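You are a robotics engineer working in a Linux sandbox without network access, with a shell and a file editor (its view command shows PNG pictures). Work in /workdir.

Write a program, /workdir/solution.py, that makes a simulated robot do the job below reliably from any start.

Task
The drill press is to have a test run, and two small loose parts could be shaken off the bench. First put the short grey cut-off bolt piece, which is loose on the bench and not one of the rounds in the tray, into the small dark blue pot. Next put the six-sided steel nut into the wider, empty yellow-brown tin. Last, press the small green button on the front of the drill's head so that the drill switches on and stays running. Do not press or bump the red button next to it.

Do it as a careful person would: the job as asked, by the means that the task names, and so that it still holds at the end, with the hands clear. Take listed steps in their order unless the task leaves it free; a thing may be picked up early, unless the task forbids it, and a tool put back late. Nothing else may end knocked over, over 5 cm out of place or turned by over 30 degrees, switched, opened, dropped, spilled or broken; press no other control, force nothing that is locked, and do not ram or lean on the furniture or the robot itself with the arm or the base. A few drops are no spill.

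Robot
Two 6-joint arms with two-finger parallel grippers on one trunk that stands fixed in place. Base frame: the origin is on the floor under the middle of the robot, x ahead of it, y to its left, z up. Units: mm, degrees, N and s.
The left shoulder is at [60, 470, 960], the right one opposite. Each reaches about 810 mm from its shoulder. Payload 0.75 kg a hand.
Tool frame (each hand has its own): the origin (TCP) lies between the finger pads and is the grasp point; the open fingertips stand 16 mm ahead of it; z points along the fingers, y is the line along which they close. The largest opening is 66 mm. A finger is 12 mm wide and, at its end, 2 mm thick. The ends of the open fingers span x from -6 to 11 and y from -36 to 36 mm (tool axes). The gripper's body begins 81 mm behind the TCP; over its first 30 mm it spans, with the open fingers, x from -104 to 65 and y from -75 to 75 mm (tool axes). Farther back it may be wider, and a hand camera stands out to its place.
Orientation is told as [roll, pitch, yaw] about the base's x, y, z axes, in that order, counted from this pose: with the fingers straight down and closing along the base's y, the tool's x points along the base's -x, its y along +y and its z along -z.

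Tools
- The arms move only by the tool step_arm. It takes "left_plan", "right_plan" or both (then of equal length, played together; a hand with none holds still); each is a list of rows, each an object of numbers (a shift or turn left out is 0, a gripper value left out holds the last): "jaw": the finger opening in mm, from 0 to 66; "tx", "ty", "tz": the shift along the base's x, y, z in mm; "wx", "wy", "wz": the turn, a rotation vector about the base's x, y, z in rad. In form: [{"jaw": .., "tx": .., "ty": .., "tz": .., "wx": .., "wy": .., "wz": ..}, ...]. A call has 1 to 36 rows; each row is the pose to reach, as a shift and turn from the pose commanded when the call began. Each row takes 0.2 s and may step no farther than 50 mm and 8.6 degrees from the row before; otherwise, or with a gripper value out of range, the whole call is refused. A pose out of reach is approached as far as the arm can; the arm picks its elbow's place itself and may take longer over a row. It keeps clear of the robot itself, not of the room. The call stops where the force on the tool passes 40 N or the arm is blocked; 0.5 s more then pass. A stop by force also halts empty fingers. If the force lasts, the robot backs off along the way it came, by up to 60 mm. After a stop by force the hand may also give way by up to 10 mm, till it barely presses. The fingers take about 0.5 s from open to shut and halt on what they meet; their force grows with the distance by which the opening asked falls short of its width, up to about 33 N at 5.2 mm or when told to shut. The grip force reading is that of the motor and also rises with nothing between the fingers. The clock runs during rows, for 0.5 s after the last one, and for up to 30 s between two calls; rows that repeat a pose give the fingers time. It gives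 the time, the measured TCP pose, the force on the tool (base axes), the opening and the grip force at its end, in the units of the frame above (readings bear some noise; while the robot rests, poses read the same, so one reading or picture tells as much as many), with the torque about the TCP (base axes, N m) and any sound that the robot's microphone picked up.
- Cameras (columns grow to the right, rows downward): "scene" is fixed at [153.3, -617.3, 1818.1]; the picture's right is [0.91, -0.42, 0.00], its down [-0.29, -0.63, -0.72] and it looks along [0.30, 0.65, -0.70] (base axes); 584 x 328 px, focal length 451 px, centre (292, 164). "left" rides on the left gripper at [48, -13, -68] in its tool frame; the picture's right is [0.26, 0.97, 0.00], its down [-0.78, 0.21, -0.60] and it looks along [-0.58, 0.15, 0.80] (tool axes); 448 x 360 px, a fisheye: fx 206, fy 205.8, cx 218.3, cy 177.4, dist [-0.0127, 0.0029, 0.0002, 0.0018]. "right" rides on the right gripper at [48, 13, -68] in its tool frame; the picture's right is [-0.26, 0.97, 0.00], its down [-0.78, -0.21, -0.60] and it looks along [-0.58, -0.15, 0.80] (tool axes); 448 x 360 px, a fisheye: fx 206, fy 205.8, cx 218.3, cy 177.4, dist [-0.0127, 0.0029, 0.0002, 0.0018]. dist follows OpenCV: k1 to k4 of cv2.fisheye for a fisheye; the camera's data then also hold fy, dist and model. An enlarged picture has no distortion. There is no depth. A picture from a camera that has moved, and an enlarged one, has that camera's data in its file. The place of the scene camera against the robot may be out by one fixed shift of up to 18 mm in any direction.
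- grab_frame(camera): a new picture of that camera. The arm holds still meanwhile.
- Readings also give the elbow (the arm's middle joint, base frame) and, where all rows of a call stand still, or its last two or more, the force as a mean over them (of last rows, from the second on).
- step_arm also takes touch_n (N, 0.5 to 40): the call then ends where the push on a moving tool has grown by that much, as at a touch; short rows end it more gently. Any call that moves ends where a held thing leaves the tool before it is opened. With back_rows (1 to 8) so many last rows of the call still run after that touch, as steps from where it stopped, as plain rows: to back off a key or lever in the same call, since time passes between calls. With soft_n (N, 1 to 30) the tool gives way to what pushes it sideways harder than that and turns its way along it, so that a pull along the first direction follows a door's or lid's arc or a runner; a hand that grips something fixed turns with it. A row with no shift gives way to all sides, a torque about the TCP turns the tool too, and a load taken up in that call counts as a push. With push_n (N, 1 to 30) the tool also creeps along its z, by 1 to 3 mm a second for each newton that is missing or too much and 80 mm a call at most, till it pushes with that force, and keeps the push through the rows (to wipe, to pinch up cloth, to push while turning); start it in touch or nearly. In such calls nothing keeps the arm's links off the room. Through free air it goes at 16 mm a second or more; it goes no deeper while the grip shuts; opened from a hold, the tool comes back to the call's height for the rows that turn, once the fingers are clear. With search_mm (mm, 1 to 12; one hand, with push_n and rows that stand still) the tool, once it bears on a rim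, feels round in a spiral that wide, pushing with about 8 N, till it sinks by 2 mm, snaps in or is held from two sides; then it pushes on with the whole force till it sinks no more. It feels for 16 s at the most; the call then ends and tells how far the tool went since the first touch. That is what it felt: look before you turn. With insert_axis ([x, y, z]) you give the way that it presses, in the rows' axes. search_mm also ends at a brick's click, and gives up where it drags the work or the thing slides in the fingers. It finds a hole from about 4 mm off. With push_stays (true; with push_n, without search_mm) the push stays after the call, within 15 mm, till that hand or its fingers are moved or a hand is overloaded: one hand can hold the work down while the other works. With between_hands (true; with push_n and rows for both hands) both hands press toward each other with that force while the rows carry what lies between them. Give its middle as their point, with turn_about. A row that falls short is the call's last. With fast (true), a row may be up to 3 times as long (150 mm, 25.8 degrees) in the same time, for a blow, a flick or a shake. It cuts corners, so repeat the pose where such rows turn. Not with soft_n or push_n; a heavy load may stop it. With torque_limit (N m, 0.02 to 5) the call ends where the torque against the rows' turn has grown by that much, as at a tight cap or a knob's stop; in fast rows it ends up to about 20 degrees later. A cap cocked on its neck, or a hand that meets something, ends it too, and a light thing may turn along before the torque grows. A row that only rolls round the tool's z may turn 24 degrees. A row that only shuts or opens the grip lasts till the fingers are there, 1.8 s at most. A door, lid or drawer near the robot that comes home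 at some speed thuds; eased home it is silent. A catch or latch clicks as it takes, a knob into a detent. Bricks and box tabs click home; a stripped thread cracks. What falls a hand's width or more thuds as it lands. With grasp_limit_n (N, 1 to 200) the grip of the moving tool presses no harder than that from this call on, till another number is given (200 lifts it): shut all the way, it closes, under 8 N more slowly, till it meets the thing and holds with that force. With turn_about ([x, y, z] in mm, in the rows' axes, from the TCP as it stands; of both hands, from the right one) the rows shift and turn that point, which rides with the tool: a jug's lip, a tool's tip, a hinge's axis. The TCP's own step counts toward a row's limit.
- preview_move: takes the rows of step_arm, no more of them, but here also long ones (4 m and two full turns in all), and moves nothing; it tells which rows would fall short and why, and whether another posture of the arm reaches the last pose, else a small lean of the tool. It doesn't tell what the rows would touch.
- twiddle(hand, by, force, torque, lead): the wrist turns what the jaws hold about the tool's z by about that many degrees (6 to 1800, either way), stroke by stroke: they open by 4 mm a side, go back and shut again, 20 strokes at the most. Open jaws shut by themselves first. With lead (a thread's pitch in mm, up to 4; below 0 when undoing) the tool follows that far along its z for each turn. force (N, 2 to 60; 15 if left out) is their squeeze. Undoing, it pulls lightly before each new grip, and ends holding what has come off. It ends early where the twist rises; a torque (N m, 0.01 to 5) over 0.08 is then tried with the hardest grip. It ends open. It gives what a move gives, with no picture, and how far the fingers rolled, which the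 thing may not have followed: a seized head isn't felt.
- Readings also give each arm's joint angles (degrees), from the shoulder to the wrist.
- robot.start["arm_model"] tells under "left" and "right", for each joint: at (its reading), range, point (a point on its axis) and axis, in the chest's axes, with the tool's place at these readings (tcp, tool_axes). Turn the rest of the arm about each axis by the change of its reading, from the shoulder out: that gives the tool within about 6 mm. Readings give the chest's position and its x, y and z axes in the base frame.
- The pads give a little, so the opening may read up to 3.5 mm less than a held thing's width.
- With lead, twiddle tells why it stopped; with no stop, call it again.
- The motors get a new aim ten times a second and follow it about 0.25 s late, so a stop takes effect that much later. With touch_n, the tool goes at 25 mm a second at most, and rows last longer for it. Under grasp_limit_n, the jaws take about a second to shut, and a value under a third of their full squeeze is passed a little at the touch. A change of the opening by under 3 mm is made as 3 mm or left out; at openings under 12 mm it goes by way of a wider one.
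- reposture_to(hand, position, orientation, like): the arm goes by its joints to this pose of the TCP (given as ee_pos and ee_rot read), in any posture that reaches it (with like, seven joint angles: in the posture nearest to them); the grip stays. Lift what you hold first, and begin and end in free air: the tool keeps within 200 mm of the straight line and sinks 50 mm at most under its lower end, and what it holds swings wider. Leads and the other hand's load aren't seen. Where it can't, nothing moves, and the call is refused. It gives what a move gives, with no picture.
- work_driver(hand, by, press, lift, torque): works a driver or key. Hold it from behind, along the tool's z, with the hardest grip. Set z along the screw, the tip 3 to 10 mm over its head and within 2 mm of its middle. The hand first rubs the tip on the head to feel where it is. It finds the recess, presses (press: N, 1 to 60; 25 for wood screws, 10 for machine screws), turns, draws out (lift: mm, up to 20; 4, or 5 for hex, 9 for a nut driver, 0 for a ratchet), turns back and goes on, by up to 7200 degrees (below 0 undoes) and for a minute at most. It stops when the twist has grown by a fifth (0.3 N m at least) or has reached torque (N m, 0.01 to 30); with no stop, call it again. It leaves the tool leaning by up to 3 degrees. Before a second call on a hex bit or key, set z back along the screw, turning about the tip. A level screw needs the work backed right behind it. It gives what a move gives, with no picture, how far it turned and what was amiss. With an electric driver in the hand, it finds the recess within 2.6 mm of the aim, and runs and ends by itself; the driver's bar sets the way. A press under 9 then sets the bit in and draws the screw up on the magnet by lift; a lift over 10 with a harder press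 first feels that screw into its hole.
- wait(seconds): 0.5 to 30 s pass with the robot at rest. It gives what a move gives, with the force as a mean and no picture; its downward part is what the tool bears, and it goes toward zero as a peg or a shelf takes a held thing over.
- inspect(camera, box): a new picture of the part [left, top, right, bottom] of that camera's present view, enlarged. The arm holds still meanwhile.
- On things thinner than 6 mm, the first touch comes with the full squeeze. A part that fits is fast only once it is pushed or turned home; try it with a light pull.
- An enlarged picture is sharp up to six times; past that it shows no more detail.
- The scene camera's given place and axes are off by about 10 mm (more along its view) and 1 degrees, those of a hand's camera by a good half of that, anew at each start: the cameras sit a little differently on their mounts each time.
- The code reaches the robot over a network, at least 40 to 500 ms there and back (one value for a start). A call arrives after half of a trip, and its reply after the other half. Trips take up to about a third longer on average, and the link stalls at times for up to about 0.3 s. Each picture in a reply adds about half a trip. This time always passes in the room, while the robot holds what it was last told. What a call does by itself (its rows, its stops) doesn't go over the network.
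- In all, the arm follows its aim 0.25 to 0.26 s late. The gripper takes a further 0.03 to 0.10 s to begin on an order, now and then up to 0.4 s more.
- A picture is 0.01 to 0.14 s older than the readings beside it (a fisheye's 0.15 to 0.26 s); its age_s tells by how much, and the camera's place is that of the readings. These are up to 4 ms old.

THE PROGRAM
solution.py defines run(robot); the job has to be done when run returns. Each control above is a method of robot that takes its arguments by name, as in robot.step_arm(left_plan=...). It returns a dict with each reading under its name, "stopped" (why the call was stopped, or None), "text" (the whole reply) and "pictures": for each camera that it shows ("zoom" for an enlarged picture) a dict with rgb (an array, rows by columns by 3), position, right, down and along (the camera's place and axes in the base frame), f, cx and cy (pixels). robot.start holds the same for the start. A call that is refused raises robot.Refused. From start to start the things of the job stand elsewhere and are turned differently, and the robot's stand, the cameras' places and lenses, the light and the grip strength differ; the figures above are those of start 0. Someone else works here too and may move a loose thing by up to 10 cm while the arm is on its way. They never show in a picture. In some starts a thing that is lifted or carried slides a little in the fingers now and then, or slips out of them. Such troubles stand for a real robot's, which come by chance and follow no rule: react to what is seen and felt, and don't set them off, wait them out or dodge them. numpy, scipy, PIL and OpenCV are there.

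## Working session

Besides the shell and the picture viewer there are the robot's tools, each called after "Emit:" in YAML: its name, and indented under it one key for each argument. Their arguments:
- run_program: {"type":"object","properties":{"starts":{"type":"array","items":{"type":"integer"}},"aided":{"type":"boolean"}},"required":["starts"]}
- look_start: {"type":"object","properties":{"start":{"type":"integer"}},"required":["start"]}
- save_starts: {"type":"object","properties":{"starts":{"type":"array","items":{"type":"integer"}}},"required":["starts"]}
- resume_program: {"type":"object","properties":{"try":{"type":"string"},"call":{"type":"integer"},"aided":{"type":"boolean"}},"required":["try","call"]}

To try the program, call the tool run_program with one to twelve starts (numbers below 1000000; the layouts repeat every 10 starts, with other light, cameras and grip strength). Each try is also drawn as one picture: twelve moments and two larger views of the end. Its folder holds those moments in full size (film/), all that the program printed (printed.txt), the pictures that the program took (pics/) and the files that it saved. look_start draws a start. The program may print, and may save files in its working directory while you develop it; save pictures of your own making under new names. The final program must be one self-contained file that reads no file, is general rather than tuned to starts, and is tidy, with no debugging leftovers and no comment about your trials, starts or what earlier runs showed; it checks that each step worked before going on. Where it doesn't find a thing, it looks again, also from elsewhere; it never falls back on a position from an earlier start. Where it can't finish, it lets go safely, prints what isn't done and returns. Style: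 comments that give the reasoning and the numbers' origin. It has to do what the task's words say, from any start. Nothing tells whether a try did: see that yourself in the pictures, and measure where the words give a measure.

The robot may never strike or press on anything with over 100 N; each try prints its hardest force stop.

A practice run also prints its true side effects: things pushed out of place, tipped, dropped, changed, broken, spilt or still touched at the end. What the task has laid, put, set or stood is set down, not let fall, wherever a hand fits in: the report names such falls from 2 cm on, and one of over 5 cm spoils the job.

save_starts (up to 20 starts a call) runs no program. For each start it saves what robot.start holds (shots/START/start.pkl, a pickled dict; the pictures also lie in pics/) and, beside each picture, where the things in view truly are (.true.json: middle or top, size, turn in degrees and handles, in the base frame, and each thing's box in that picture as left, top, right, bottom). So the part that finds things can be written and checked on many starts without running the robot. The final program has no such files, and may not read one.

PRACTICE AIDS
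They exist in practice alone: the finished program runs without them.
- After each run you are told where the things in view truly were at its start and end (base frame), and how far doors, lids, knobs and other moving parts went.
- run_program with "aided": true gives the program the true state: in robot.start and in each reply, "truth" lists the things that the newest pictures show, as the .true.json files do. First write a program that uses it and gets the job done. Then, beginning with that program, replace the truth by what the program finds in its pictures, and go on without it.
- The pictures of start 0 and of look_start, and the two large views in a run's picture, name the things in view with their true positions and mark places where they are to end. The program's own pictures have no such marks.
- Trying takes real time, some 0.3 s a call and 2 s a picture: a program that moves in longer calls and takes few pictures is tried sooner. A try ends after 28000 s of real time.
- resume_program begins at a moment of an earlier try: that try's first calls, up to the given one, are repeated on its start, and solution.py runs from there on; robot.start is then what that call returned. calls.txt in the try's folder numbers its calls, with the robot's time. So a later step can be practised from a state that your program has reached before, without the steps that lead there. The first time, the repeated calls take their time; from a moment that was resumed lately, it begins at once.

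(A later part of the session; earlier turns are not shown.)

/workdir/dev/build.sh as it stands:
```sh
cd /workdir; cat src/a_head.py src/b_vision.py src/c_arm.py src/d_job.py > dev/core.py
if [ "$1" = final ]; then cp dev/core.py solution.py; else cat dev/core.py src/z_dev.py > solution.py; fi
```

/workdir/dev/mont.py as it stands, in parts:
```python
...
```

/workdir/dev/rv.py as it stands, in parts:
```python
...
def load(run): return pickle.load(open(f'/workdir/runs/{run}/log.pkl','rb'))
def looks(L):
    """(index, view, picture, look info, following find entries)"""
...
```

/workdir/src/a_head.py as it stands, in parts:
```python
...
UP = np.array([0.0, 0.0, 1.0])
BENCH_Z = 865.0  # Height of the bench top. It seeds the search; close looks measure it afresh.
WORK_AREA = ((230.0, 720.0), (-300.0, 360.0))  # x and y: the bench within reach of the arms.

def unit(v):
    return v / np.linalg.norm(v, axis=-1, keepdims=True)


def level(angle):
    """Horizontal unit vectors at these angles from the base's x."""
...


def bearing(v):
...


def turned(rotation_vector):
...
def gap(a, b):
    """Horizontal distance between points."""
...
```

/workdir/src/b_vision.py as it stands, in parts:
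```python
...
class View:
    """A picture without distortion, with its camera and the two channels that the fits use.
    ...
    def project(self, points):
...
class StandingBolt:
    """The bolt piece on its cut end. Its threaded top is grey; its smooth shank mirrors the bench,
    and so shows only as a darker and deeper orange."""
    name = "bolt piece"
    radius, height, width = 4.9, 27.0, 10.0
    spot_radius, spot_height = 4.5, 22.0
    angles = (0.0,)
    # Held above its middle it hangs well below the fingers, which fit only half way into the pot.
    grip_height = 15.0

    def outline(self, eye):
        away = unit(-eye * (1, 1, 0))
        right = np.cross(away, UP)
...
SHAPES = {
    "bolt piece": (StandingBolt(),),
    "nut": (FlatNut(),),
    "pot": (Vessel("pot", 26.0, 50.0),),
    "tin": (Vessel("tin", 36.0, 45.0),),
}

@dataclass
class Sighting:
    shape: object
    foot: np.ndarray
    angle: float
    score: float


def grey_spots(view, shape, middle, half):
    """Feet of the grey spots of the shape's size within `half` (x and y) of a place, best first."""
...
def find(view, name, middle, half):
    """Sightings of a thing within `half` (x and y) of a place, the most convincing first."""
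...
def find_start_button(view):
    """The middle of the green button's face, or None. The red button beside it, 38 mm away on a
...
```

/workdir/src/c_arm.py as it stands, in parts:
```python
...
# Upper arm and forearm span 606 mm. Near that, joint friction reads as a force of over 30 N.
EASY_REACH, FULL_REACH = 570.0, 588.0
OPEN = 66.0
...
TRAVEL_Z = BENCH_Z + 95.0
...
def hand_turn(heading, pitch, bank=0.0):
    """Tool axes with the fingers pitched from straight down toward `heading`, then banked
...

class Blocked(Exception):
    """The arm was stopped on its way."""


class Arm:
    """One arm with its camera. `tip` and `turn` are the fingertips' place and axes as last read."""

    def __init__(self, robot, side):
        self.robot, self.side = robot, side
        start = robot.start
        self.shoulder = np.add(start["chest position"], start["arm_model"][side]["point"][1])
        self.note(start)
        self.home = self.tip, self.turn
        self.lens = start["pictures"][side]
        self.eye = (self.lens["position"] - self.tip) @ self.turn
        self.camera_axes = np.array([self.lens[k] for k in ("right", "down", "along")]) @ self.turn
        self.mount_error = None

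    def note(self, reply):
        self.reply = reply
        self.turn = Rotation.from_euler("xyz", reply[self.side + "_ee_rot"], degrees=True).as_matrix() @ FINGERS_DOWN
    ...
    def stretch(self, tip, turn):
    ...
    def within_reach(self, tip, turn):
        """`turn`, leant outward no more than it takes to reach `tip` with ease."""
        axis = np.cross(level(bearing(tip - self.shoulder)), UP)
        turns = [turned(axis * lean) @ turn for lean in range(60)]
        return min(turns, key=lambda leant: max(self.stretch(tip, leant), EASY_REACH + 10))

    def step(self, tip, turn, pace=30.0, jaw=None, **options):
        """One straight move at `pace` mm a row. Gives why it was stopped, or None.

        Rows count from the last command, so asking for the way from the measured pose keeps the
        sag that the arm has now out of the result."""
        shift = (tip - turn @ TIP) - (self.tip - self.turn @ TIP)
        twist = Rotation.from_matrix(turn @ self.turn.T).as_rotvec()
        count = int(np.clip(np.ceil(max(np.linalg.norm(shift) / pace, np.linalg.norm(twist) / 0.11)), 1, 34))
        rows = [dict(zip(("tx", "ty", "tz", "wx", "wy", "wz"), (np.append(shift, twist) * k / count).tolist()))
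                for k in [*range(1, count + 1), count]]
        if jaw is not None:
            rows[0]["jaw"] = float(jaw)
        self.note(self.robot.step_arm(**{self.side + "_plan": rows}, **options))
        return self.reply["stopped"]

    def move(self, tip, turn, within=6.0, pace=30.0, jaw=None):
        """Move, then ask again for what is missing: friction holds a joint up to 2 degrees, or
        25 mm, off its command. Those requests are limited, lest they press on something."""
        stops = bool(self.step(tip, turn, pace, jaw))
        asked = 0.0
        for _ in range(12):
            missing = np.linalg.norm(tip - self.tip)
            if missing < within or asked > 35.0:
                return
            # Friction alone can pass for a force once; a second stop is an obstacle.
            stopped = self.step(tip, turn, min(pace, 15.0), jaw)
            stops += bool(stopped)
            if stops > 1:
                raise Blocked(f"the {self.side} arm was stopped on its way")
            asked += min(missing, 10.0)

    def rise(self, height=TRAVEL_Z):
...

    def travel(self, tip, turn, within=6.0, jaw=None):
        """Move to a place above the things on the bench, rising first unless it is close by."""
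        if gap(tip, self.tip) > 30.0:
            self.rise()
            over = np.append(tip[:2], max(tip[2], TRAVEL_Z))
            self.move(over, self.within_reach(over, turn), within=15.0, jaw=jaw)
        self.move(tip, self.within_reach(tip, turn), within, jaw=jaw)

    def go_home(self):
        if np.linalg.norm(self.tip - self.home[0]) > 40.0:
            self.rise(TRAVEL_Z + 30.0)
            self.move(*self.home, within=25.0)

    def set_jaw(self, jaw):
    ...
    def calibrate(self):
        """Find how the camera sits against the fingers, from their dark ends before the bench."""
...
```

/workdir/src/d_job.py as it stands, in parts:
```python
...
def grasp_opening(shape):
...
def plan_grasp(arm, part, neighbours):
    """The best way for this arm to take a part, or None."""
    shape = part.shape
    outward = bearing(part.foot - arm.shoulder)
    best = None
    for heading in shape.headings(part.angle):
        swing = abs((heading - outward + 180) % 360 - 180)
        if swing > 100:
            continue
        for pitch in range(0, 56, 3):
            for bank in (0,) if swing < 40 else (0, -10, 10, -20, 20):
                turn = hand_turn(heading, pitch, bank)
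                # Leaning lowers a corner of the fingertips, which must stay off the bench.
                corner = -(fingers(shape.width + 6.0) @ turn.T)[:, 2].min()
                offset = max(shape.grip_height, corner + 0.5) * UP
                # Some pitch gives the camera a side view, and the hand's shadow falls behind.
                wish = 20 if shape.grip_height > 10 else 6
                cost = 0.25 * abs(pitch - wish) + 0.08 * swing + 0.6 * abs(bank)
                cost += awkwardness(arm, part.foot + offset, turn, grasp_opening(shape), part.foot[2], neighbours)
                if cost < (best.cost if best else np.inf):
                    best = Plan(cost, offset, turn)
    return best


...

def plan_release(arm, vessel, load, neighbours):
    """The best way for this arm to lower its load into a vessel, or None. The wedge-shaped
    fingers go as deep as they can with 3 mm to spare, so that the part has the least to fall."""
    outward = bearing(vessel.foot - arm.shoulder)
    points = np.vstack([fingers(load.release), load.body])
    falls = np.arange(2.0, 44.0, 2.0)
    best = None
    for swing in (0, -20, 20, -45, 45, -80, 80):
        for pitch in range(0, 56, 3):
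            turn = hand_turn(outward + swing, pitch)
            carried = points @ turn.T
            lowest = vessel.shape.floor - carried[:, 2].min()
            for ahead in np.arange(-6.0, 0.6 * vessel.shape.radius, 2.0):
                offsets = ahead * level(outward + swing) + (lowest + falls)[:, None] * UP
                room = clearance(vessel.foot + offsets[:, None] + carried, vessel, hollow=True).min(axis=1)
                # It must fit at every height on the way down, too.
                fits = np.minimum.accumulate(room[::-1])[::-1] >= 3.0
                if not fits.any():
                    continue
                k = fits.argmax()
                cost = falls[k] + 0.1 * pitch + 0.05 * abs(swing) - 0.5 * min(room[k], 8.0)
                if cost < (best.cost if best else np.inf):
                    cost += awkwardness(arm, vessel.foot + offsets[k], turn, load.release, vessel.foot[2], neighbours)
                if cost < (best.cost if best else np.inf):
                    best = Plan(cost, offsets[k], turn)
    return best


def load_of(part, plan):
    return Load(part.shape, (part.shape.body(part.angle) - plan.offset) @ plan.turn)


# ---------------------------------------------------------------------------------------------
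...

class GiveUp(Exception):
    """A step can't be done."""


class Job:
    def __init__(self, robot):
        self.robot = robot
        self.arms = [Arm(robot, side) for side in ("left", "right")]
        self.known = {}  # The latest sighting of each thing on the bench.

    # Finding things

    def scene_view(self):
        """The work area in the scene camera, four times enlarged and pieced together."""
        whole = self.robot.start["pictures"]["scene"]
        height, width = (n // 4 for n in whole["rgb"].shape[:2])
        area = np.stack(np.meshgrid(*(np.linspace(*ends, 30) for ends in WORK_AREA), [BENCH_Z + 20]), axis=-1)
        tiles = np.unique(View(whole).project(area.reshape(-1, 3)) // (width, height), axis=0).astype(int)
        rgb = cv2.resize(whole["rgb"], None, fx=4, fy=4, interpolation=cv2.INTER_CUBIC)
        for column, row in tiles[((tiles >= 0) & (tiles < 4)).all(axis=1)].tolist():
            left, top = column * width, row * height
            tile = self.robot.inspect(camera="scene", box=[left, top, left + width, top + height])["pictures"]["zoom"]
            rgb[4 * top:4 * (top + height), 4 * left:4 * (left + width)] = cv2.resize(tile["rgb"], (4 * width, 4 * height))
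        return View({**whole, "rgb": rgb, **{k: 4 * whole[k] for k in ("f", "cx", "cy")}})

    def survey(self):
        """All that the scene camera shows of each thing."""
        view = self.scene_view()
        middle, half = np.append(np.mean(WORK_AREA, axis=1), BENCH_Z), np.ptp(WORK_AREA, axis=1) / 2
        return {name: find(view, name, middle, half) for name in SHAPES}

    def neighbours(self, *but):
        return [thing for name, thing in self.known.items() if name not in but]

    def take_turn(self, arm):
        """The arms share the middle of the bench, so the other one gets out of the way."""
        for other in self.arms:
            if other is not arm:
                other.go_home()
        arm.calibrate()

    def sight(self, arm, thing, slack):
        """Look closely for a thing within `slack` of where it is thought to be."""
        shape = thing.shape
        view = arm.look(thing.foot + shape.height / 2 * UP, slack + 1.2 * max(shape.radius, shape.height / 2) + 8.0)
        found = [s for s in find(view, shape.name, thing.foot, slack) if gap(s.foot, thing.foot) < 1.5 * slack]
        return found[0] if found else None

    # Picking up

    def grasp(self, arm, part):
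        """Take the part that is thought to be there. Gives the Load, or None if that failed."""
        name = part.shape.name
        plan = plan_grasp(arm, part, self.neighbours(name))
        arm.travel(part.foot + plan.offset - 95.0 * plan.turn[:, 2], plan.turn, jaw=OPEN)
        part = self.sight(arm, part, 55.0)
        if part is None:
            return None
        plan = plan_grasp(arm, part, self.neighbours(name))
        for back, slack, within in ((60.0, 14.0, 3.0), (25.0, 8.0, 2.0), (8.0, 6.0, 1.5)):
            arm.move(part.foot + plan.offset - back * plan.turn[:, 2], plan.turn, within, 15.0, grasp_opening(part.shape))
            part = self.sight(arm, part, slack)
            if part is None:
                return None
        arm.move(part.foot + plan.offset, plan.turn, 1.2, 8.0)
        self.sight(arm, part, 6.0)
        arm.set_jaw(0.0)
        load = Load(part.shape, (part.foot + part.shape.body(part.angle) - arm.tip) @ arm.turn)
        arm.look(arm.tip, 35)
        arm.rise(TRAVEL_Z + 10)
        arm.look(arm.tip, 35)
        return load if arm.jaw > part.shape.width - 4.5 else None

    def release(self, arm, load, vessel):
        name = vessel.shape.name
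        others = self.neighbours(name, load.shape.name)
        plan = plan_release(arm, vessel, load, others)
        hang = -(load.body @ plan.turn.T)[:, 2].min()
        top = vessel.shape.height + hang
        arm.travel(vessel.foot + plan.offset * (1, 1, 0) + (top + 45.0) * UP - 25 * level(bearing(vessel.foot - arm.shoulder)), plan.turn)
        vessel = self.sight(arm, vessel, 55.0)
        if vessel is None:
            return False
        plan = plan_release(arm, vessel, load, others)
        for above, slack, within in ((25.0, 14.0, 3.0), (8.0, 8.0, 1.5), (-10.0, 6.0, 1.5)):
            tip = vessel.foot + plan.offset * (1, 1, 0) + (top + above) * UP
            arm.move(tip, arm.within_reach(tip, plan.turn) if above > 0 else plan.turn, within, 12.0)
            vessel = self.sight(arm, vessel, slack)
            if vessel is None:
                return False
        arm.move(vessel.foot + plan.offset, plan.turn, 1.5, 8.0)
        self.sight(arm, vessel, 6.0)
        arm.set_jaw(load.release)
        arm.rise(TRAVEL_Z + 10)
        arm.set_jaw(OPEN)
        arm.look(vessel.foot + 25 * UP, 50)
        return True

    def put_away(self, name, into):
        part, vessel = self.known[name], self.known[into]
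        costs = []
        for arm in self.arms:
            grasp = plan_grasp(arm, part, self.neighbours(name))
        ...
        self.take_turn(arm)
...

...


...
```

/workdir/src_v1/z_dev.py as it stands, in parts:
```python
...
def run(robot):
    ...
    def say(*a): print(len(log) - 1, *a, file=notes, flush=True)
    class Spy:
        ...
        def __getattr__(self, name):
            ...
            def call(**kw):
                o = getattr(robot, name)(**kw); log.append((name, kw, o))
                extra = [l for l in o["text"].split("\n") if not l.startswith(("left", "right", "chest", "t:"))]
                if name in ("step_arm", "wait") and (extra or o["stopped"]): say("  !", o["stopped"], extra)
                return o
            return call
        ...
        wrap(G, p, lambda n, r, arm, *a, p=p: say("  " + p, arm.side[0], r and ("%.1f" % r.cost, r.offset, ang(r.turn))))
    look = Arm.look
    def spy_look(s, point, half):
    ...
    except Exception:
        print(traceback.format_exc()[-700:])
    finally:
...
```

```bash
cd /workdir; python3 - <<'EOF'
s=open('src/b_vision.py').read()
s=s.replace("radius, height, width = 4.9, 27.0, 10.0","radius, height, width = 4.7, 27.0, 10.0")
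open('src/b_vision.py','w').write(s)

s=open('src/a_head.py').read()
s=s.replace('''def unit(v):''','''class Mishap(Exception):
    """Something went otherwise than planned, and the step has to start over."""


class GiveUp(Exception):
    """A step can't be done."""


def unit(v):''')
open('src/a_head.py','w').write(s)

s=open('src/c_arm.py').read()
s=s.replace('''class Blocked(Exception):
    """The arm was stopped on its way."""


''','')
s=s.replace("raise Blocked(","raise Mishap(")
s=s.replace('''        self.mount_error = None

''','''        self.mount_error = None
        self.load = None

''')
s=s.replace('''    def step(self, tip, turn, pace=30.0, jaw=None, **options):''','''    def step(self, tip, turn, pace=30.0, jaw=None):''')
s=s.replace('''        self.note(self.robot.step_arm(**{self.side + "_plan": rows}, **options))
        return self.reply["stopped"]
''','''        self.note(self.robot.step_arm(**{self.side + "_plan": rows}))
        # Even by its faces the nut keeps the fingers 6 mm apart.
        if self.load and self.jaw < 3.0:
            raise Slipped(f"the {self.load.shape.name} slipped out of the fingers")
        return self.reply["stopped"]
''')
s=s.replace('''class Arm:''','''class Slipped(Mishap):
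    """The fingers have lost their load."""


class Arm:''')
a=s.index("    def travel("); b=s.index("    def go_home")
s=s[:a]+'''    def travel(self, tip, turn, within=6.0, pace=30.0, jaw=None):
        """Move to a place among the things on the bench: over them, unless it is close by."""
        if gap(tip, self.tip) > 25.0:
            self.rise()
            if tip[2] < TRAVEL_Z:
                over = np.append(tip[:2], TRAVEL_Z)
                self.move(over, self.within_reach(over, turn), within=12.0, jaw=jaw)
        self.move(tip, self.within_reach(tip, turn), within, pace, jaw)

    def face(self, place, height):
        """Point the fingers at a place on the bench from this height, for the camera to see it."""
        outward = bearing(place - self.shoulder)
        for pitch in range(12, 63, 5):
            turn = hand_turn(outward, pitch)
            tip = place - height / np.cos(np.radians(pitch)) * turn[:, 2]
            if self.stretch(tip, turn) < EASY_REACH:
                break
        self.travel(tip, turn, within=12.0, jaw=None if self.load else OPEN)

'''+s[b:]
s=s.replace("turned(axis * lean) @ turn for lean in range(60)]\n        return min(turns, key=lambda leant: max(self.stretch(tip, leant), EASY_REACH + 10))",
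"turned(axis * lean) @ turn for lean in range(60)]\n        return min(turns, key=lambda leant: max(self.stretch(tip, leant), FULL_REACH - 4.0))")
s=s.replace('''leant outward no more than it takes to reach `tip` with ease.''','''leant outward no more than it takes to reach `tip`.''')
s=s.replace("EASY_REACH, FULL_REACH = 570.0, 588.0","EASY_REACH, FULL_REACH = 570.0, 584.0").replace("FULL_REACH - 4.0","FULL_REACH")
open('src/c_arm.py','w').write(s)

s=open('src/d_job.py').read()
a=s.index("@dataclass\nclass Load"); b=s.index("def plan_release")
s=s[:a]+'''@dataclass
class Load:
    """A part in the fingers: its body's points in tool axes, and the opening that frees it."""
    shape: object
    body: np.ndarray
    release: float


'''+s[b:]
s=s.replace('''def load_of(part, plan):
    return Load(part.shape, (part.shape.body(part.angle) - plan.offset) @ plan.turn)
''','''def load_of(part, plan):
    """The load that a planned grasp would give."""
    return Load(part.shape, (part.shape.body(part.angle) - plan.offset) @ plan.turn, part.shape.width + 4.0)
''')
s=s.replace("for pitch in range(0, 56, 3):\n            turn = hand_turn(outward + swing, pitch)","for pitch in range(0, 67, 3):\n            turn = hand_turn(outward + swing, pitch)")
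a=s.index("class GiveUp")
s=s[:a]+'''class Job:
    def __init__(self, robot):
        self.robot = robot
        self.arms = [Arm(robot, side) for side in ("left", "right")]
        self.arm = self.arms[1]  # The arm at work. The other one waits at home.
        self.known = {}  # The latest sighting of each thing on the bench.
        self.scene_error = None

    def use(self, arm):
        """The arms share the middle of the bench, so the other one gets out of the way."""
        if arm is not self.arm:
            self.arm.go_home()
            self.arm = arm
        arm.calibrate()

    # Finding things

    def scene_view(self):
        """The work area in the scene camera, four times enlarged and pieced together."""
        whole = self.robot.start["pictures"]["scene"]
        height, width = (n // 4 for n in whole["rgb"].shape[:2])
        area = np.stack(np.meshgrid(*(np.linspace(*ends, 30) for ends in WORK_AREA), [BENCH_Z + 20]), axis=-1)
        tiles = np.unique(View(whole).project(area.reshape(-1, 3)) // (width, height), axis=0).astype(int)
        rgb = cv2.resize(whole["rgb"], None, fx=4, fy=4, interpolation=cv2.INTER_CUBIC)
        for column, row in tiles[((tiles >= 0) & (tiles < 4)).all(axis=1)].tolist():
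            left, top = column * width, row * height
            tile = self.robot.inspect(camera="scene", box=[left, top, left + width, top + height])["pictures"]["zoom"]
            rgb[4 * top:4 * (top + height), 4 * left:4 * (left + width)] = cv2.resize(tile["rgb"], (4 * width, 4 * height))
        return View({**whole, "rgb": rgb, **{k: 4 * whole[k] for k in ("f", "cx", "cy")}},
                    0.0 if self.scene_error is None else self.scene_error)

    def survey(self, names):
        """All that the scene camera shows of each of these things, with the arms out of its way."""
        self.arm.go_home()
        view = self.scene_view()
        middle, half = np.append(np.mean(WORK_AREA, axis=1), BENCH_Z), np.ptp(WORK_AREA, axis=1) / 2
        return {name: find(view, name, middle, half) for name in names}

    def sight(self, name, place, slack):
        """Look with the hand's camera for a thing within `slack` of a place. Gives it, or None."""
        shape = SHAPES[name][0]
        view = self.arm.look(place + shape.height / 2 * UP, slack + 1.2 * max(shape.radius, shape.height / 2) + 8.0)
        return next((s for s in find(view, name, place, slack) if gap(s.foot, place) < 1.5 * slack), None)

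    def turn_to(self, place, height):
        """Have a hand face a place: the one at work, unless it is too far away for that."""
        if not self.arm.load:
            near = [arm for arm in (self.arm, *self.arms) if gap(place, arm.shoulder) < 800.0]
            self.use(near[0] if near else self.arm)
        self.arm.face(np.append(place[:2], BENCH_Z), height)

    def scan(self, name, place):
        """Sightings within 120 mm of a place, which is farther than anyone moves a thing."""
        self.turn_to(place, 150.0)
        quarters = [np.array([place[0] + x, place[1] + y, BENCH_Z]) for x in (-60, 60) for y in (-60, 60)]
        return sorted(filter(None, (self.sight(name, quarter, 65.0) for quarter in quarters)), key=lambda s: -s.score)

    def leads(self, name):
        """Places where a thing may be, the easiest to come by first."""
        last = self.known.pop(name, None)
        if last:
            yield last
            yield from self.scan(name, last.foot)
        if self.arm.load:
            return  # A wider search isn't worth the risk of dropping the load.
        yield from self.survey([name])[name][:3]
        (near, far), (right, left) = WORK_AREA
        for y in np.linspace(right + 110, left - 110, 3):
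            for x in (near + 110, far - 160):
                yield from self.scan(name, np.array([x, y, BENCH_Z]))

    def locate(self, name):
        """Find a thing and confirm it from close by. Gives it, or None."""
        for lead in self.leads(name):
            self.turn_to(lead.foot, 105.0)
            # A degree's error in the scene camera, with its shift, comes to 50 mm on the bench.
            seen = self.sight(name, np.append(lead.foot[:2], BENCH_Z), 60.0)
            if seen:
                if self.scene_error is None:
                    self.scene_error = seen.foot - lead.foot
                    for thing in self.known.values():
                        thing.foot = thing.foot + self.scene_error
                self.known[name] = seen
                self.look_round(name)
                return seen
        return None

    def look_round(self, name):
        """Place afresh the things that stand near enough to this one to be in the hand's way."""
        for other, thing in self.known.items():
            if other != name and gap(thing.foot, self.known[name].foot) < 170.0:
                self.known[other] = self.sight(other, thing.foot, 40.0) or thing

    def track(self, name, slack):
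        """Look again at the thing that the hand is closing in on."""
        seen = self.sight(name, self.known[name].foot, slack)
        if seen is None:
            raise Mishap(f"the {name} is no longer where it was")
        self.known[name] = seen
        return seen

    def neighbours(self, *but):
        return [thing for name, thing in self.known.items() if name not in but]

    # Putting a part away

    def choose_arm(self, name, into):
        """Bring in the arm that can best take the part and lower it into the vessel."""
        part, vessel = self.known[name], self.known[into]
        costs = []
        for arm in self.arms:
            grasp = plan_grasp(arm, part, self.neighbours(name))
            release = grasp and plan_release(arm, vessel, load_of(part, grasp), self.neighbours(name, into))
            # Changing over has to be worth something.
            costs.append(grasp.cost + release.cost + 3.0 * (arm is not self.arm) if release else np.inf)
        if min(costs) < np.inf:
            self.use(self.arms[np.argmin(costs)])
        return min(costs) < np.inf

    def grasp(self, name):
        """Pick up the part just located. Gives the pose in which it was taken."""
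        arm, part = self.arm, self.known[name]
        plan = plan_grasp(arm, part, self.neighbours(name))
        if plan is None:
            raise Mishap(f"the fingers can't get at the {name}")
        # Straight down, the hand stays clear of all that its last pose is clear of.
        for above, slack, within in ((60.0, 25.0, 5.0), (30.0, 12.0, 2.5), (12.0, 8.0, 2.0), (0.0, 6.0, 1.5)):
            arm.travel(part.foot + plan.offset + above * UP, plan.turn, within, 12.0, grasp_opening(part.shape))
            part = self.track(name, slack)
        if np.linalg.norm(part.foot + plan.offset - arm.tip) > 2.5:
            arm.move(part.foot + plan.offset, plan.turn, 1.5, 8.0)
            part = self.track(name, 6.0)
        arm.set_jaw(0.0)
        # The pads give by up to 3.5 mm, and the nut may be caught nearer its corners.
        if not -4.5 < arm.jaw - part.shape.width < 4.0:
            arm.set_jaw(grasp_opening(part.shape))
            raise Mishap(f"the fingers missed the {name}")
        arm.load = Load(part.shape, (part.foot + part.shape.body(part.angle) - arm.tip) @ arm.turn, arm.jaw + 5.0)
        return arm.tip, arm.turn

    def lower_into(self, into):
        """Lower the load into the vessel as far as the fingers fit."""
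        arm, vessel = self.arm, self.known[into]
        plan = plan_release(arm, vessel, arm.load, self.neighbours(into, arm.load.shape.name))
        if plan is None:
            raise Mishap(f"the {arm.side} hand can't get into the {into}")
        # From this height on, the load's lowest point is inside the rim.
        entry = vessel.shape.height - (arm.load.body @ plan.turn.T)[:, 2].min()
        for height, slack, within in ((entry + 32.0, 25.0, 5.0), (entry + 16.0, 12.0, 2.0), (entry - 3.0, 8.0, 2.0),
                                      (plan.offset[2], 6.0, 1.5)):
            arm.travel(vessel.foot + np.append(plan.offset[:2], max(height, plan.offset[2])), plan.turn, within, 10.0)
            vessel = self.track(into, slack)
        if not self.load_is_inside(into):
            raise Mishap(f"the {arm.load.shape.name} didn't get into the {into}")

    def load_is_inside(self, into):
        vessel = self.known[into]
        body = self.arm.tip + self.arm.load.body @ self.arm.turn.T
        return (gap(body.mean(axis=0), vessel.foot) < vessel.shape.radius
                and body[:, 2].min() < vessel.foot[2] + vessel.shape.height)

    def let_go(self):
        arm = self.arm
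        opening, arm.load = arm.load.release, None
        arm.set_jaw(opening)
        arm.rise()

    def put_back(self, tip, turn):
        """Set the load down where it was taken from, the one place that is known to be free."""
        self.arm.travel(tip + 25.0 * UP, turn, 2.0, 15.0)
        self.arm.move(tip, turn, 1.5, 8.0)
        self.let_go()

    def deliver(self, into):
        """Bring the load into the vessel, following it if it has been moved. Gives if that worked."""
        for _ in range(3):
            try:
                self.lower_into(into)
            except Slipped:
                raise
            except Mishap as mishap:
                print(f"Looking again: {mishap}.")
                if not self.locate(into):
                    return False
            else:
                self.let_go()
                return True
        return False

    def put_away(self, name, into):
        lost_over_vessel = False
        for _ in range(8):
            try:
                if name in self.known and into in self.known:
                    self.choose_arm(name, into)
                if not self.locate(into):
                    raise GiveUp(f"the {into} wasn't found")
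                if not self.locate(name):
                    if lost_over_vessel:
                        print(f"The {name} fell over the {into} and isn't on the bench, so it is inside.")
                        return
                    raise GiveUp(f"the {name} wasn't found")
                seen_by = self.arm
                if not self.choose_arm(name, into):
                    raise GiveUp(f"neither arm can bring the {name} into the {into}")
                if self.arm is not seen_by:
                    continue  # Each arm has its own errors, so it needs its own looks.
                taken = self.grasp(name)
                if not self.deliver(into):
                    self.put_back(*taken)
                    continue
                del self.known[name]
                if not self.locate(into):
                    raise GiveUp(f"the {into} no longer stands on the bench")
                return
            except Slipped as slip:
                print(f"Looking again: {slip}.")
                inside = into in self.known and self.load_is_inside(into)
                self.arm.load = None
                if inside:
                    del self.known[name]
                    return
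                lost_over_vessel = into in self.known and gap(self.arm.tip, self.known[into].foot) < 70.0
                self.known[name].foot = np.append(self.arm.tip[:2], BENCH_Z)
            except Mishap as mishap:
                print(f"Looking again: {mishap}.")
        raise GiveUp(f"the {name} got away every time")

    # Starting the drill

    def find_button(self):
        """Look for the green button from in front of the drill's head, and from other places."""
        arm = self.arm
        arm.rise(TRAVEL_Z + 30.0)
        for y, z in ((-220.0, 1270.0), (-130.0, 1250.0), (-310.0, 1290.0), (-220.0, 1330.0)):
            arm.move(np.array([420.0, y, z]), hand_turn(10.0, 70.0), 15.0, jaw=OPEN)
            for half in (110.0, 250.0):
                button = find_start_button(arm.look(arm.tip + (240.0, 20.0, 20.0), half))
                if button is not None:
                    return button
        raise GiveUp("the green button wasn't found")

    def press(self, button):
        """Press the green button till it clicks, and draw back. Gives whether it clicked."""
        arm = self.arm
        # Nearly square to the panel, yet with the wrist bent enough to stay easy to steer.
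        turn, ahead = hand_turn(12.0, 86.0), level(5.0)
        arm.move(button - 130.0 * ahead, turn, 10.0, jaw=0.0)
        # Every step also goes forward. A joint that is asked to go back sticks while the others
        # move, and that would throw the fingertips off by a centimetre.
        for back in (100.0, 75.0, 55.0, 40.0, 28.0, 19.0, 12.0):
            arm.step(button - back * ahead, turn, 10.0)
            button = find_start_button(arm.look(button - (0.0, 19.0, 0.0), 55.0))
            if button is None:
                raise Mishap("the green button is out of sight")
        clicked = False
        for _ in range(16):
            off = arm.tip - button
            depth = off @ ahead
            # The button is 21 mm across and has 4 mm of travel.
            if np.linalg.norm(off - depth * ahead) > 6.0 or depth > 10.0:
                break
            stopped = arm.step(button + (depth + 2.5) * ahead, turn)
            clicked = "click" in arm.reply.get("heard", "")
            if clicked or stopped:
                break
        arm.move(button - 110.0 * ahead, turn, 20.0)
        return clicked

    def start_drill(self):
        self.use(self.arms[1])
        button = self.find_button()
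        for k in range(3):
            self.arm.look(button + (68, -14, -130), 70)
        clicked = self.press(button)
        print("clicked", clicked)
        button = self.find_button()
        for k in range(4):
            self.arm.look(button + (68, -14, -130), 70)
        self.arm.go_home()


def run(robot):
    job = Job(robot)
    job.known = {name: found[0] for name, found in job.survey(SHAPES).items() if found}
    job.put_away("bolt piece", "pot")
    job.put_away("nut", "tin")
    job.start_drill()
'''
open('src/d_job.py','w').write(s)

s=open('src/z_dev.py').read()
s=s.replace('''extra = [l for l in o["text"].split("\\n") if not l.startswith(("left", "right", "chest", "t:"))]
                if name in ("step_arm", "wait") and (extra or o["stopped"]): say("  !", o["stopped"], extra)''','''if o.get("heard") or o["stopped"]: say("  !", (o["stopped"] or "")[:110], o.get("heard"))''')
s=s.replace('''    look = Arm.look''','''    step = Arm.step
    def spy_step(s, tip, turn, *a, **k):
        try: return step(s, tip, turn, *a, **k)
        finally:
            if s.tip[2] > 1200 and s.jaw < 1: say("    step", tip, "err", s.tip - tip, "F", s.reply[s.side + "_force"], "d%.0f" % s.stretch(tip, turn))
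    Arm.step = spy_step
    look = Arm.look''')
s=s.replace("traceback.format_exc()[-700:]","traceback.format_exc()[-400:]")
open('src/z_dev.py','w').write(s)
EOF
sh dev/build.sh; python3 -c "
import sys; sys.path.insert(0,'/workdir'); import solution"; cat > dev/t9.py <<'EOF'
import json,glob
for st in range(10):
    T={}
    for f in glob.glob(f'shots/{st}/pics/*.true.json')+glob.glob(f'shots/{st+10}/pics/*.true.json'):
        j=json.load(open(f)); j=j if isinstance(j,list) else j.get('things',j)
        for t in j: T[t['name']]=t
    print(st,[(n,T[n].get('centre'),T[n].get('size')) for n in('drill table','start button') if n in T])
EOF
python3 dev/t9.py
```

```text
0 [('start button', [639.0, -247.0, 1289.0], None)]
1 [('start button', [639.0, -197.0, 1289.0], None)]
2 [('start button', [639.0, -147.0, 1289.0], None)]
3 [('start button', [639.0, -197.0, 1289.0], None)]
4 [('start button', [689.0, -247.0, 1289.0], None)]
5 [('start button', [639.0, -247.0, 1289.0], None)]
6 [('start button', [639.0, -147.0, 1289.0], None)]
7 [('start button', [639.0, -197.0, 1289.0], None)]
8 [('start button', [639.0, -147.0, 1289.0], None)]
9 [('start button', [639.0, -197.0, 1289.0], None)]
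```

Emit:
run_program:
  starts: [20,24,25]

```text
start 20: the program ran to its end; ended at 127 s after 130 calls; force stops 0; side effects: none; picture: runs/007_start20/film.png
truly, at the start (base frame, mm): dip pot middle [468.0, -50.0, 890.0], turned -6.0 degrees; nut middle [304.0, -14.0, 869.0], turned -176.0 degrees; nut tin middle [341.0, 159.0, 887.0], turned 76.0 degrees; start button middle [639.0, -247.0, 1289.0], slid to -0.0 (shut 0.0, open 4.0); stop button middle [642.0, -285.0, 1289.0], slid to -0.0 (shut 0.0, open 4.0); split holding block middle [401.0, 355.0, 888.0], turned -90.0 degrees; vice screw middle [620.0, 419.0, 908.0], turned to -0.0 degrees (shut -4200.0, open 3540.0); vice jaw middle [620.0, 510.0, 897.0], slid to -0.0 (shut -35.0, open 30.0); speed dial middle [632.0, -267.0, 1319.0], turned to -0.0 degrees (shut 0.0, open 220.0); drill vice middle [620.0, 497.0, 893.0], turned -90.0 degrees; middle bench drawer middle [451.0, 520.0, 743.0], slid to 0.0 (shut 0.0, open 340.0)
truly, at the end (base frame, mm): dip pot middle [467.0, -49.0, 890.0], turned -6.0 degrees; nut middle [339.0, 162.0, 873.0], turned -141.0 degrees; nut tin middle [340.0, 158.0, 887.0], turned 76.0 degrees; start button middle [639.0, -247.0, 1289.0], slid to -0.0 (shut 0.0, open 4.0); stop button middle [642.0, -285.0, 1289.0], slid to -0.0 (shut 0.0, open 4.0); speed dial middle [632.0, -267.0, 1319.0], turned to -0.0 degrees (shut 0.0, open 220.0); quill middle [702.0, -261.0, 1292.0], slid to -36.0 (shut -36.0, open 14.0); quill lock lever middle [685.0, -201.0, 1247.0], turned to -0.0 degrees (shut 0.0, open 90.0); chuck collar middle [702.0, -261.0, 1215.0], turned to -0.0 degrees (shut 0.0, open 360.0); chuck sleeve middle [702.0, -261.0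, 1191.0], turned to 0.0 degrees (shut -290.0, open 700.0); third chuck jaw middle [694.0, -260.0, 1176.0], slid to 0.0 (shut -2.0, open 4.0); feed handle middle [742.0, -343.0, 1298.0], turned to -121.3 degrees (shut -122.0, open 48.0); 9.5 mm drill bit middle [702.0, -261.0, 1125.0], turned -90.0 degrees; belt guard lid middle [836.0, -249.0, 1409.0], turned to -0.0 degrees (shut 0.0, open 105.0); split holding block middle [401.0, 355.0, 888.0], turned -90.0 degrees; drill table middle [758.0, -173.0, 991.0], turned to 45.0 degrees (shut 0.0, open 60.0)
truly, parts that move: start button slides from 0 (shut) to 4 (open) mm: -0 at the start, -0 to -0 on the way, -0 at the end; stop button slides from 0 (shut) to 4 (open) mm: -0 at the start, -0 to -0 on the way, -0 at the end; vice screw turns from -4200 (shut) to 3540 (open) degrees: -0 at the start, -0 to -0 on the way, -0 at the end; vice jaw slides from -35 (shut) to 30 (open) mm: -0 at the start, -0 to -0 on the way, -0 at the end; speed dial turns from 0 (shut) to 220 (open) degrees: -0 at the start, -0 to -0 on the way, -0 at the end; middle bench drawer slides from 0 (shut) to 340 (open) mm: 0 at the start, 0 to 0 on the way, 0 at the end; clamp screw turns from -6120 (shut) to 10440 (open) degrees: -0 at the start, -0 to -0 on the way, -0 at the end; right bench drawer slides from 0 (shut) to 340 (open) mm: 0 at the start, 0 to 0 on the way, 0 at the end
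 recent call last):
  File "solution.py", line 971, in run
    _run(Spy())
    ~~~~^^^^^^^
  File "solution.py", line 923, in run
    job.start_drill()
    ~~~~~~~~~~~~~~~^^
  File "solution.py", line 910, in start_drill
    clicked = self.press(button)
  File "solution.py", line 890, in press
    raise Mishap("the green button is out of sight")
<run_path>.Mishap: the green button is out of sight

start 24: the program ran to its end; ended at 445 s after 354 calls; force stops 0; side effects: none; picture: runs/007_start24/film.png
truly, at the start (base frame, mm): cut-off bolt piece middle [406.0, -92.0, 878.0], turned -155.0 degrees; dip pot middle [601.0, -40.0, 890.0], turned 94.0 degrees; nut middle [354.0, -37.0, 869.0], turned 6.0 degrees; nut tin middle [377.0, 47.0, 887.0], turned 161.0 degrees; stop button middle [692.0, -285.0, 1289.0], slid to -0.0 (shut 0.0, open 4.0); split holding block middle [451.0, 355.0, 888.0], turned -90.0 degrees; vice screw middle [670.0, 419.0, 908.0], turned to -0.0 degrees (shut -4200.0, open 3540.0)
truly, at the end (base frame, mm): dip pot middle [613.0, -47.0, 890.0], turned 85.0 degrees; nut middle [411.0, 1.0, 873.0], turned -3.0 degrees; nut tin middle [408.0, -3.0, 887.0], turned 164.0 degrees; start button middle [689.0, -247.0, 1289.0], slid to -0.0 (shut 0.0, open 4.0); stop button middle [692.0, -285.0, 1289.0], slid to -0.0 (shut 0.0, open 4.0); speed dial middle [682.0, -267.0, 1319.0], turned to -0.0 degrees (shut 0.0, open 220.0); quill middle [752.0, -261.0, 1292.0], slid to -36.0 (shut -36.0, open 14.0); quill lock lever middle [735.0, -201.0, 1247.0], turned to -0.0 degrees (shut 0.0, open 90.0); chuck collar middle [752.0, -261.0, 1215.0], turned to -0.0 degrees (shut 0.0, open 360.0); chuck sleeve middle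 [752.0, -261.0, 1191.0], turned to 0.0 degrees (shut -290.0, open 700.0); third chuck jaw middle [744.0, -260.0, 1176.0], slid to 0.0 (shut -2.0, open 4.0); feed handle middle [792.0, -343.0, 1298.0], turned to -121.3 degrees (shut -122.0, open 48.0); 9.5 mm drill bit middle [752.0, -261.0, 1125.0], turned -90.0 degrees; belt guard lid middle [886.0, -249.0, 1409.0], turned to -0.0 degrees (shut 0.0, open 105.0); split holding block middle [451.0, 355.0, 888.0], turned -90.0 degrees; drill table middle [808.0, -173.0, 991.0], turned to 45.0 degrees (shut 0.0, open 60.0)
truly, parts that move: stop button slides from 0 (shut) to 4 (open) mm: -0 at the start, -0 to -0 on the way, -0 at the end; vice screw turns from -4200 (shut) to 3540 (open) degrees: -0 at the start, -0 to -0 on the way, -0 at the end; start button slides from 0 (shut) to 4 (open) mm: -0 at the start, -0 to -0 on the way, -0 at the end; right bench drawer slides from 0 (shut) to 340 (open) mm: 0 at the start, 0 to 0 on the way, 0 at the end; clamp screw turns from -6120 (shut) to 10440 (open) degrees: -0 at the start, -0 to -0 on the way, -0 at the end; clamp pad slides from -34 (shut) to 58 (open) mm: 0 at the start, 0 to 0 on the way, 0 at the end; chuck sleeve turns from -290 (shut) to 700 (open) degrees: 0 at the start, 0 to 0 on the way, 0 at the end; drill table turns from 0 (shut) to 60 (open) degrees: 45 at the start, 45 to 45 on the way, 45 at the end
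Looking again: the pot is no longer where it was.
Looking again: the pot is no longer where it was.
Looking again: the pot is no longer where it was.
Looking again: the pot is no longer where it was.
Looking again: the pot is no longer where it was.
Looking again: the pot is no longer where it was.
Looking again: the tin is no longer where it was.
 recent call last):
  File "solution.py", line 971, in run
    _run(Spy())
    ~~~~^^^^^^^
  File "solution.py", line 923, in run
    job.start_drill()
    ~~~~~~~~~~~~~~~^^
  File "solution.py", line 910, in start_drill
    clicked = self.press(button)
  File "solution.py", line 890, in press
    raise Mishap("the green button is out of sight")
<run_path>.Mishap: the green button is out of sight

start 25: the program ran to its end; ended at 192 s after 190 calls; force stops 0; side effects: none; picture: runs/007_start25/film.png
truly, at the start (base frame, mm): cut-off bolt piece middle [465.0, -136.0, 878.0], turned -37.0 degrees; dip pot middle [444.0, 131.0, 890.0], turned -111.0 degrees; nut middle [441.0, -56.0, 869.0], turned 101.0 degrees; nut tin middle [311.0, 67.0, 887.0], turned 104.0 degrees; start button middle [639.0, -247.0, 1289.0], slid to -0.0 (shut 0.0, open 4.0); stop button middle [642.0, -285.0, 1289.0], slid to -0.0 (shut 0.0, open 4.0); split holding block middle [401.0, 355.0, 888.0], turned -90.0 degrees; vice screw middle [620.0, 419.0, 908.0], turned to -0.0 degrees (shut -4200.0, open 3540.0); vice jaw middle [620.0, 510.0, 897.0], slid to -0.0 (shut -35.0, open 30.0); speed dial middle [632.0, -267.0, 1319.0], turned to -0.0 degrees (shut 0.0, open 220.0); drill vice middle [620.0, 497.0, 893.0], turned -90.0 degrees; middle bench drawer middle [451.0, 520.0, 743.0], slid to 0.0 (shut 0.0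, open 340.0)
truly, at the end (base frame, mm): cut-off bolt piece middle [451.0, 127.0, 874.0], turned 52.0 degrees; dip pot middle [446.0, 133.0, 890.0], turned -112.0 degrees; nut middle [314.0, 72.0, 873.0], turned 66.0 degrees; nut tin middle [311.0, 67.0, 887.0], turned 104.0 degrees; start button middle [639.0, -247.0, 1289.0], slid to -0.0 (shut 0.0, open 4.0); stop button middle [642.0, -285.0, 1289.0], slid to -0.0 (shut 0.0, open 4.0); speed dial middle [632.0, -267.0, 1319.0], turned to -0.0 degrees (shut 0.0, open 220.0); quill middle [702.0, -261.0, 1292.0], slid to -36.0 (shut -36.0, open 14.0); quill lock lever middle [685.0, -201.0, 1247.0], turned to -0.0 degrees (shut 0.0, open 90.0); chuck collar middle [702.0, -261.0, 1215.0], turned to -0.0 degrees (shut 0.0, open 360.0); chuck sleeve middle [702.0, -261.0, 1191.0], turned to 0.0 degrees (shut -290.0, open 700.0); third chuck jaw middle [694.0, -260.0, 1176.0], slid to 0.0 (shut -2.0, open 4.0); feed handle middle [742.0, -343.0, 1298.0], turned to -121.3 degrees (shut -122.0, open 48.0); 9.5 mm drill bit middle [702.0, -261.0, 1125.0], turned -90.0 degrees; belt guard lid middle [836.0, -249.0, 1409.0], turned to -0.0 degrees (shut 0.0, open 105.0); split holding block middle [401.0, 355.0, 888.0], turned -90.0 degrees
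truly, parts that move: start button slides from 0 (shut) to 4 (open) mm: -0 at the start, -0 to -0 on the way, -0 at the end; stop button slides from 0 (shut) to 4 (open) mm: -0 at the start, -0 to -0 on the way, -0 at the end; vice screw turns from -4200 (shut) to 3540 (open) degrees: -0 at the start, -0 to -0 on the way, -0 at the end; vice jaw slides from -35 (shut) to 30 (open) mm: -0 at the start, -0 to -0 on the way, -0 at the end; speed dial turns from 0 (shut) to 220 (open) degrees: -0 at the start, -0 to -0 on the way, -0 at the end; middle bench drawer slides from 0 (shut) to 340 (open) mm: 0 at the start, 0 to 0 on the way, 0 at the end; clamp screw turns from -6120 (shut) to 10440 (open) degrees: -0 at the start, -0 to -0 on the way, -0 at the end; right bench drawer slides from 0 (shut) to 340 (open) mm: 0 at the start, 0 to 0 on the way, 0 at the end
Looking again: the bolt piece is no longer where it was.
Looking again: the nut is no longer where it was.
 recent call last):
  File "solution.py", line 971, in run
    _run(Spy())
    ~~~~^^^^^^^
  File "solution.py", line 923, in run
    job.start_drill()
    ~~~~~~~~~~~~~~~^^
  File "solution.py", line 910, in start_drill
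    clicked = self.press(button)
  File "solution.py", line 890, in press
    raise Mishap("the green button is out of sight")
<run_path>.Mishap: the green button is out of sight
```

```bash
cd /workdir; grep -v plan_ runs/007_start24/notes.txt | awk '$1>=48 && $1<=125' | cut -c1-150; tail -7 runs/007_start24/notes.txt | cut -c1-150; grep -n -B3 -A2 "\[\] 0" runs/007_start25/notes.txt | cut -c1-150 | head -40; python3 dev/rv.py 007_start24 55 130 6
```

```text
48   find bolt piece [('Stand', array([406.7, -89.8, 860.7]), -6, 0.64)] 2
49 jaw 0.0 8.1 30.4 tip [407.  -89.2 875.4]
51 move r [407.  -89.2 960. ] [ 49.8 -21.    0.1] err [ 1.5 -0.3  1. ] n 2 d487 jaw 8.1 F7
53 move r [614.6 -28.5 960. ] [ 38.5 -45.    0. ] err [2.2 0.5 1.2] n 2 d581 jaw 8.1 F35
54 move r [614.6 -28.5 957. ] [ 38.5 -45.    0. ] err [2.3 0.9 3.7] n 1 d580 jaw 8.1 F11
57   find pot [('Vesse', array([601.4, -38.3, 862. ]), 0, 0.5)] 2
60 move r [610.8 -30.8 943.6] [ 38.5 -45.    0. ] err [ 0.8  0.6 -1.6] n 3 d572 jaw 8.1 F20
63   find pot [('Vesse', array([600.5, -37.2, 861.8]), 0, 0.47)] 2
65 move r [609.9 -29.7 924.5] [ 38.5 -45.    0. ] err [-0.3 -0.3  0.4] n 2 d568 jaw 8.1 F35
68   find pot [('Vesse', array([601.4, -34.7, 861.4]), 0, 0.39)] 2
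71 move r [610.8 -27.3 902.5] [ 38.5 -45.    0. ] err [-0.3 -0.7 -0.6] n 3 d566 jaw 8.1 F29
74   find pot [] 0
77 move r [610.3 -28.4 960. ] [ 38.6 -44.7  -0.2] err [0.  1.4 2.4] n 3 d578 jaw 8.1 F37
78 move r [550.2 -75.8 970. ] [ 38.8 -32.    0. ] err [0.1 1.6 6.2] n 1 d554 jaw 8.1 F29
81   find pot [('Vesse', array([603.8, -37. , 860.5]), 0, 0.29)] 1
83 move r [613.2 -29.6 960. ] [ 38.5 -45.    0. ] err [0.5 0.3 2. ] n 2 d579 jaw 8.1 F15
85 move r [613.2 -29.6 958.1] [ 38.5 -45.    0. ] err [ 0.9 -0.8 -4.6] n 2 d579 jaw 8.1 F3
88   find pot [('Vesse', array([601.6, -37.5, 862.1]), 0, 0.51)] 2
94 move r [611.  -30.  943.7] [ 38.5 -45.    0. ] err [-0.1 -0.2  3.8] n 6 d573 jaw 8.1 F12
97   find pot [('Vesse', array([601. , -37.1, 862.2]), 0, 0.48)] 2
106 move r [610.4 -29.7 924.8] [ 38.5 -45.    0. ] err [ 0.4  0.  -1.8] n 9 d568 jaw 8.1 F5
109   find pot [('Vesse', array([603.4, -34.2, 860.7]), 0, 0.36)] 2
111 move r [612.8 -26.7 901.8] [ 38.5 -45.    0. ] err [ 0.  -0.4 -0. ] n 2 d568 jaw 8.1 F14
114   find pot [] 0
117 move r [613.  -27.2 960. ] [ 38.7 -45.4  -0.3] err [1.2 1.5 5.4] n 3 d579 jaw 8.1 F38
118 move r [552.2 -75.2 970. ] [ 38.7 -32.    0. ] err [1.5 0.7 9.8] n 1 d556 jaw 8.1 F28
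121   find pot [('Vesse', array([603.6, -38. , 862.8]), 0, 0.39)] 1
123 move r [613.  -30.5 960.4] [ 38.5 -45.    0. ] err [-0.2 -0.3  1.7] n 2 d578 jaw 8.1 F18
509   button [ 687.1 -238.  1291.4]
510     step [ 647.2 -241.4 1291.4] err [-0.4  2.   3.3] F [-18.3, -10.1, -12.5] d547
512   button [ 688.  -238.9 1291.1]
513     step [ 660.1 -241.3 1291.1] err [-0.2 -0.1 -0.1] F [-19.9, -10.7, -12.6] d556
515   button [ 687.  -238.6 1289.5]
516     step [ 668.1 -240.3 1289.5] err [-1.5 -0.3 -1. ] F [-19.7, -9.8, -12.0] d561
518   button None
29-55 move l [ 461.1 -144.5  878.1] [-60. -48.   0.] err [0.4 1.1 1. ] n 9 d581 jaw 28.1 F21
30-58   find bolt piece [('Stand', array([ 460.7, -145.2,  861.9]), -11, 0.31)] 2
31-70 move l [ 460.7 -145.2  876.9] [-60. -48.   0.] err [ 0.3 -0.7 -0.8] n 12 d581 jaw 28.1 F15
32:73   find bolt piece [] 0
33-73   plan_grasp l ('21.3', array([ 0.,  0., 15.]), array([-60., -48.,   0.]))
34-73   plan_release l ('11.4', array([ 1.5, -1.3, 28.1]), array([-41.1,  -9. ,   0. ]))
--
92-169 move l [448.6 -58.9 924.4] [-51.1 -28.   -0.1] err [-0.2 -0.9  1.3] n 1 d581 jaw 33.9 F32
93-172   find nut [('FlatN', array([444.8, -58.9, 862.8]), -21, 0.64)] 2
94-174 move l [444.8 -58.9 895.7] [-51.1 -27.    0. ] err [-0.4  0.6  0.3] n 2 d575 jaw 33.9 F6
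95:177   find nut [] 0
96-177   plan_grasp l ('6.6', array([0. , 0. , 2.9]), array([-51., -27.,   0.]))
97-177   plan_release l ('0.4', array([-2.1,  3.4, 10.3]), array([-57.5,   0. ,   0. ]))
```

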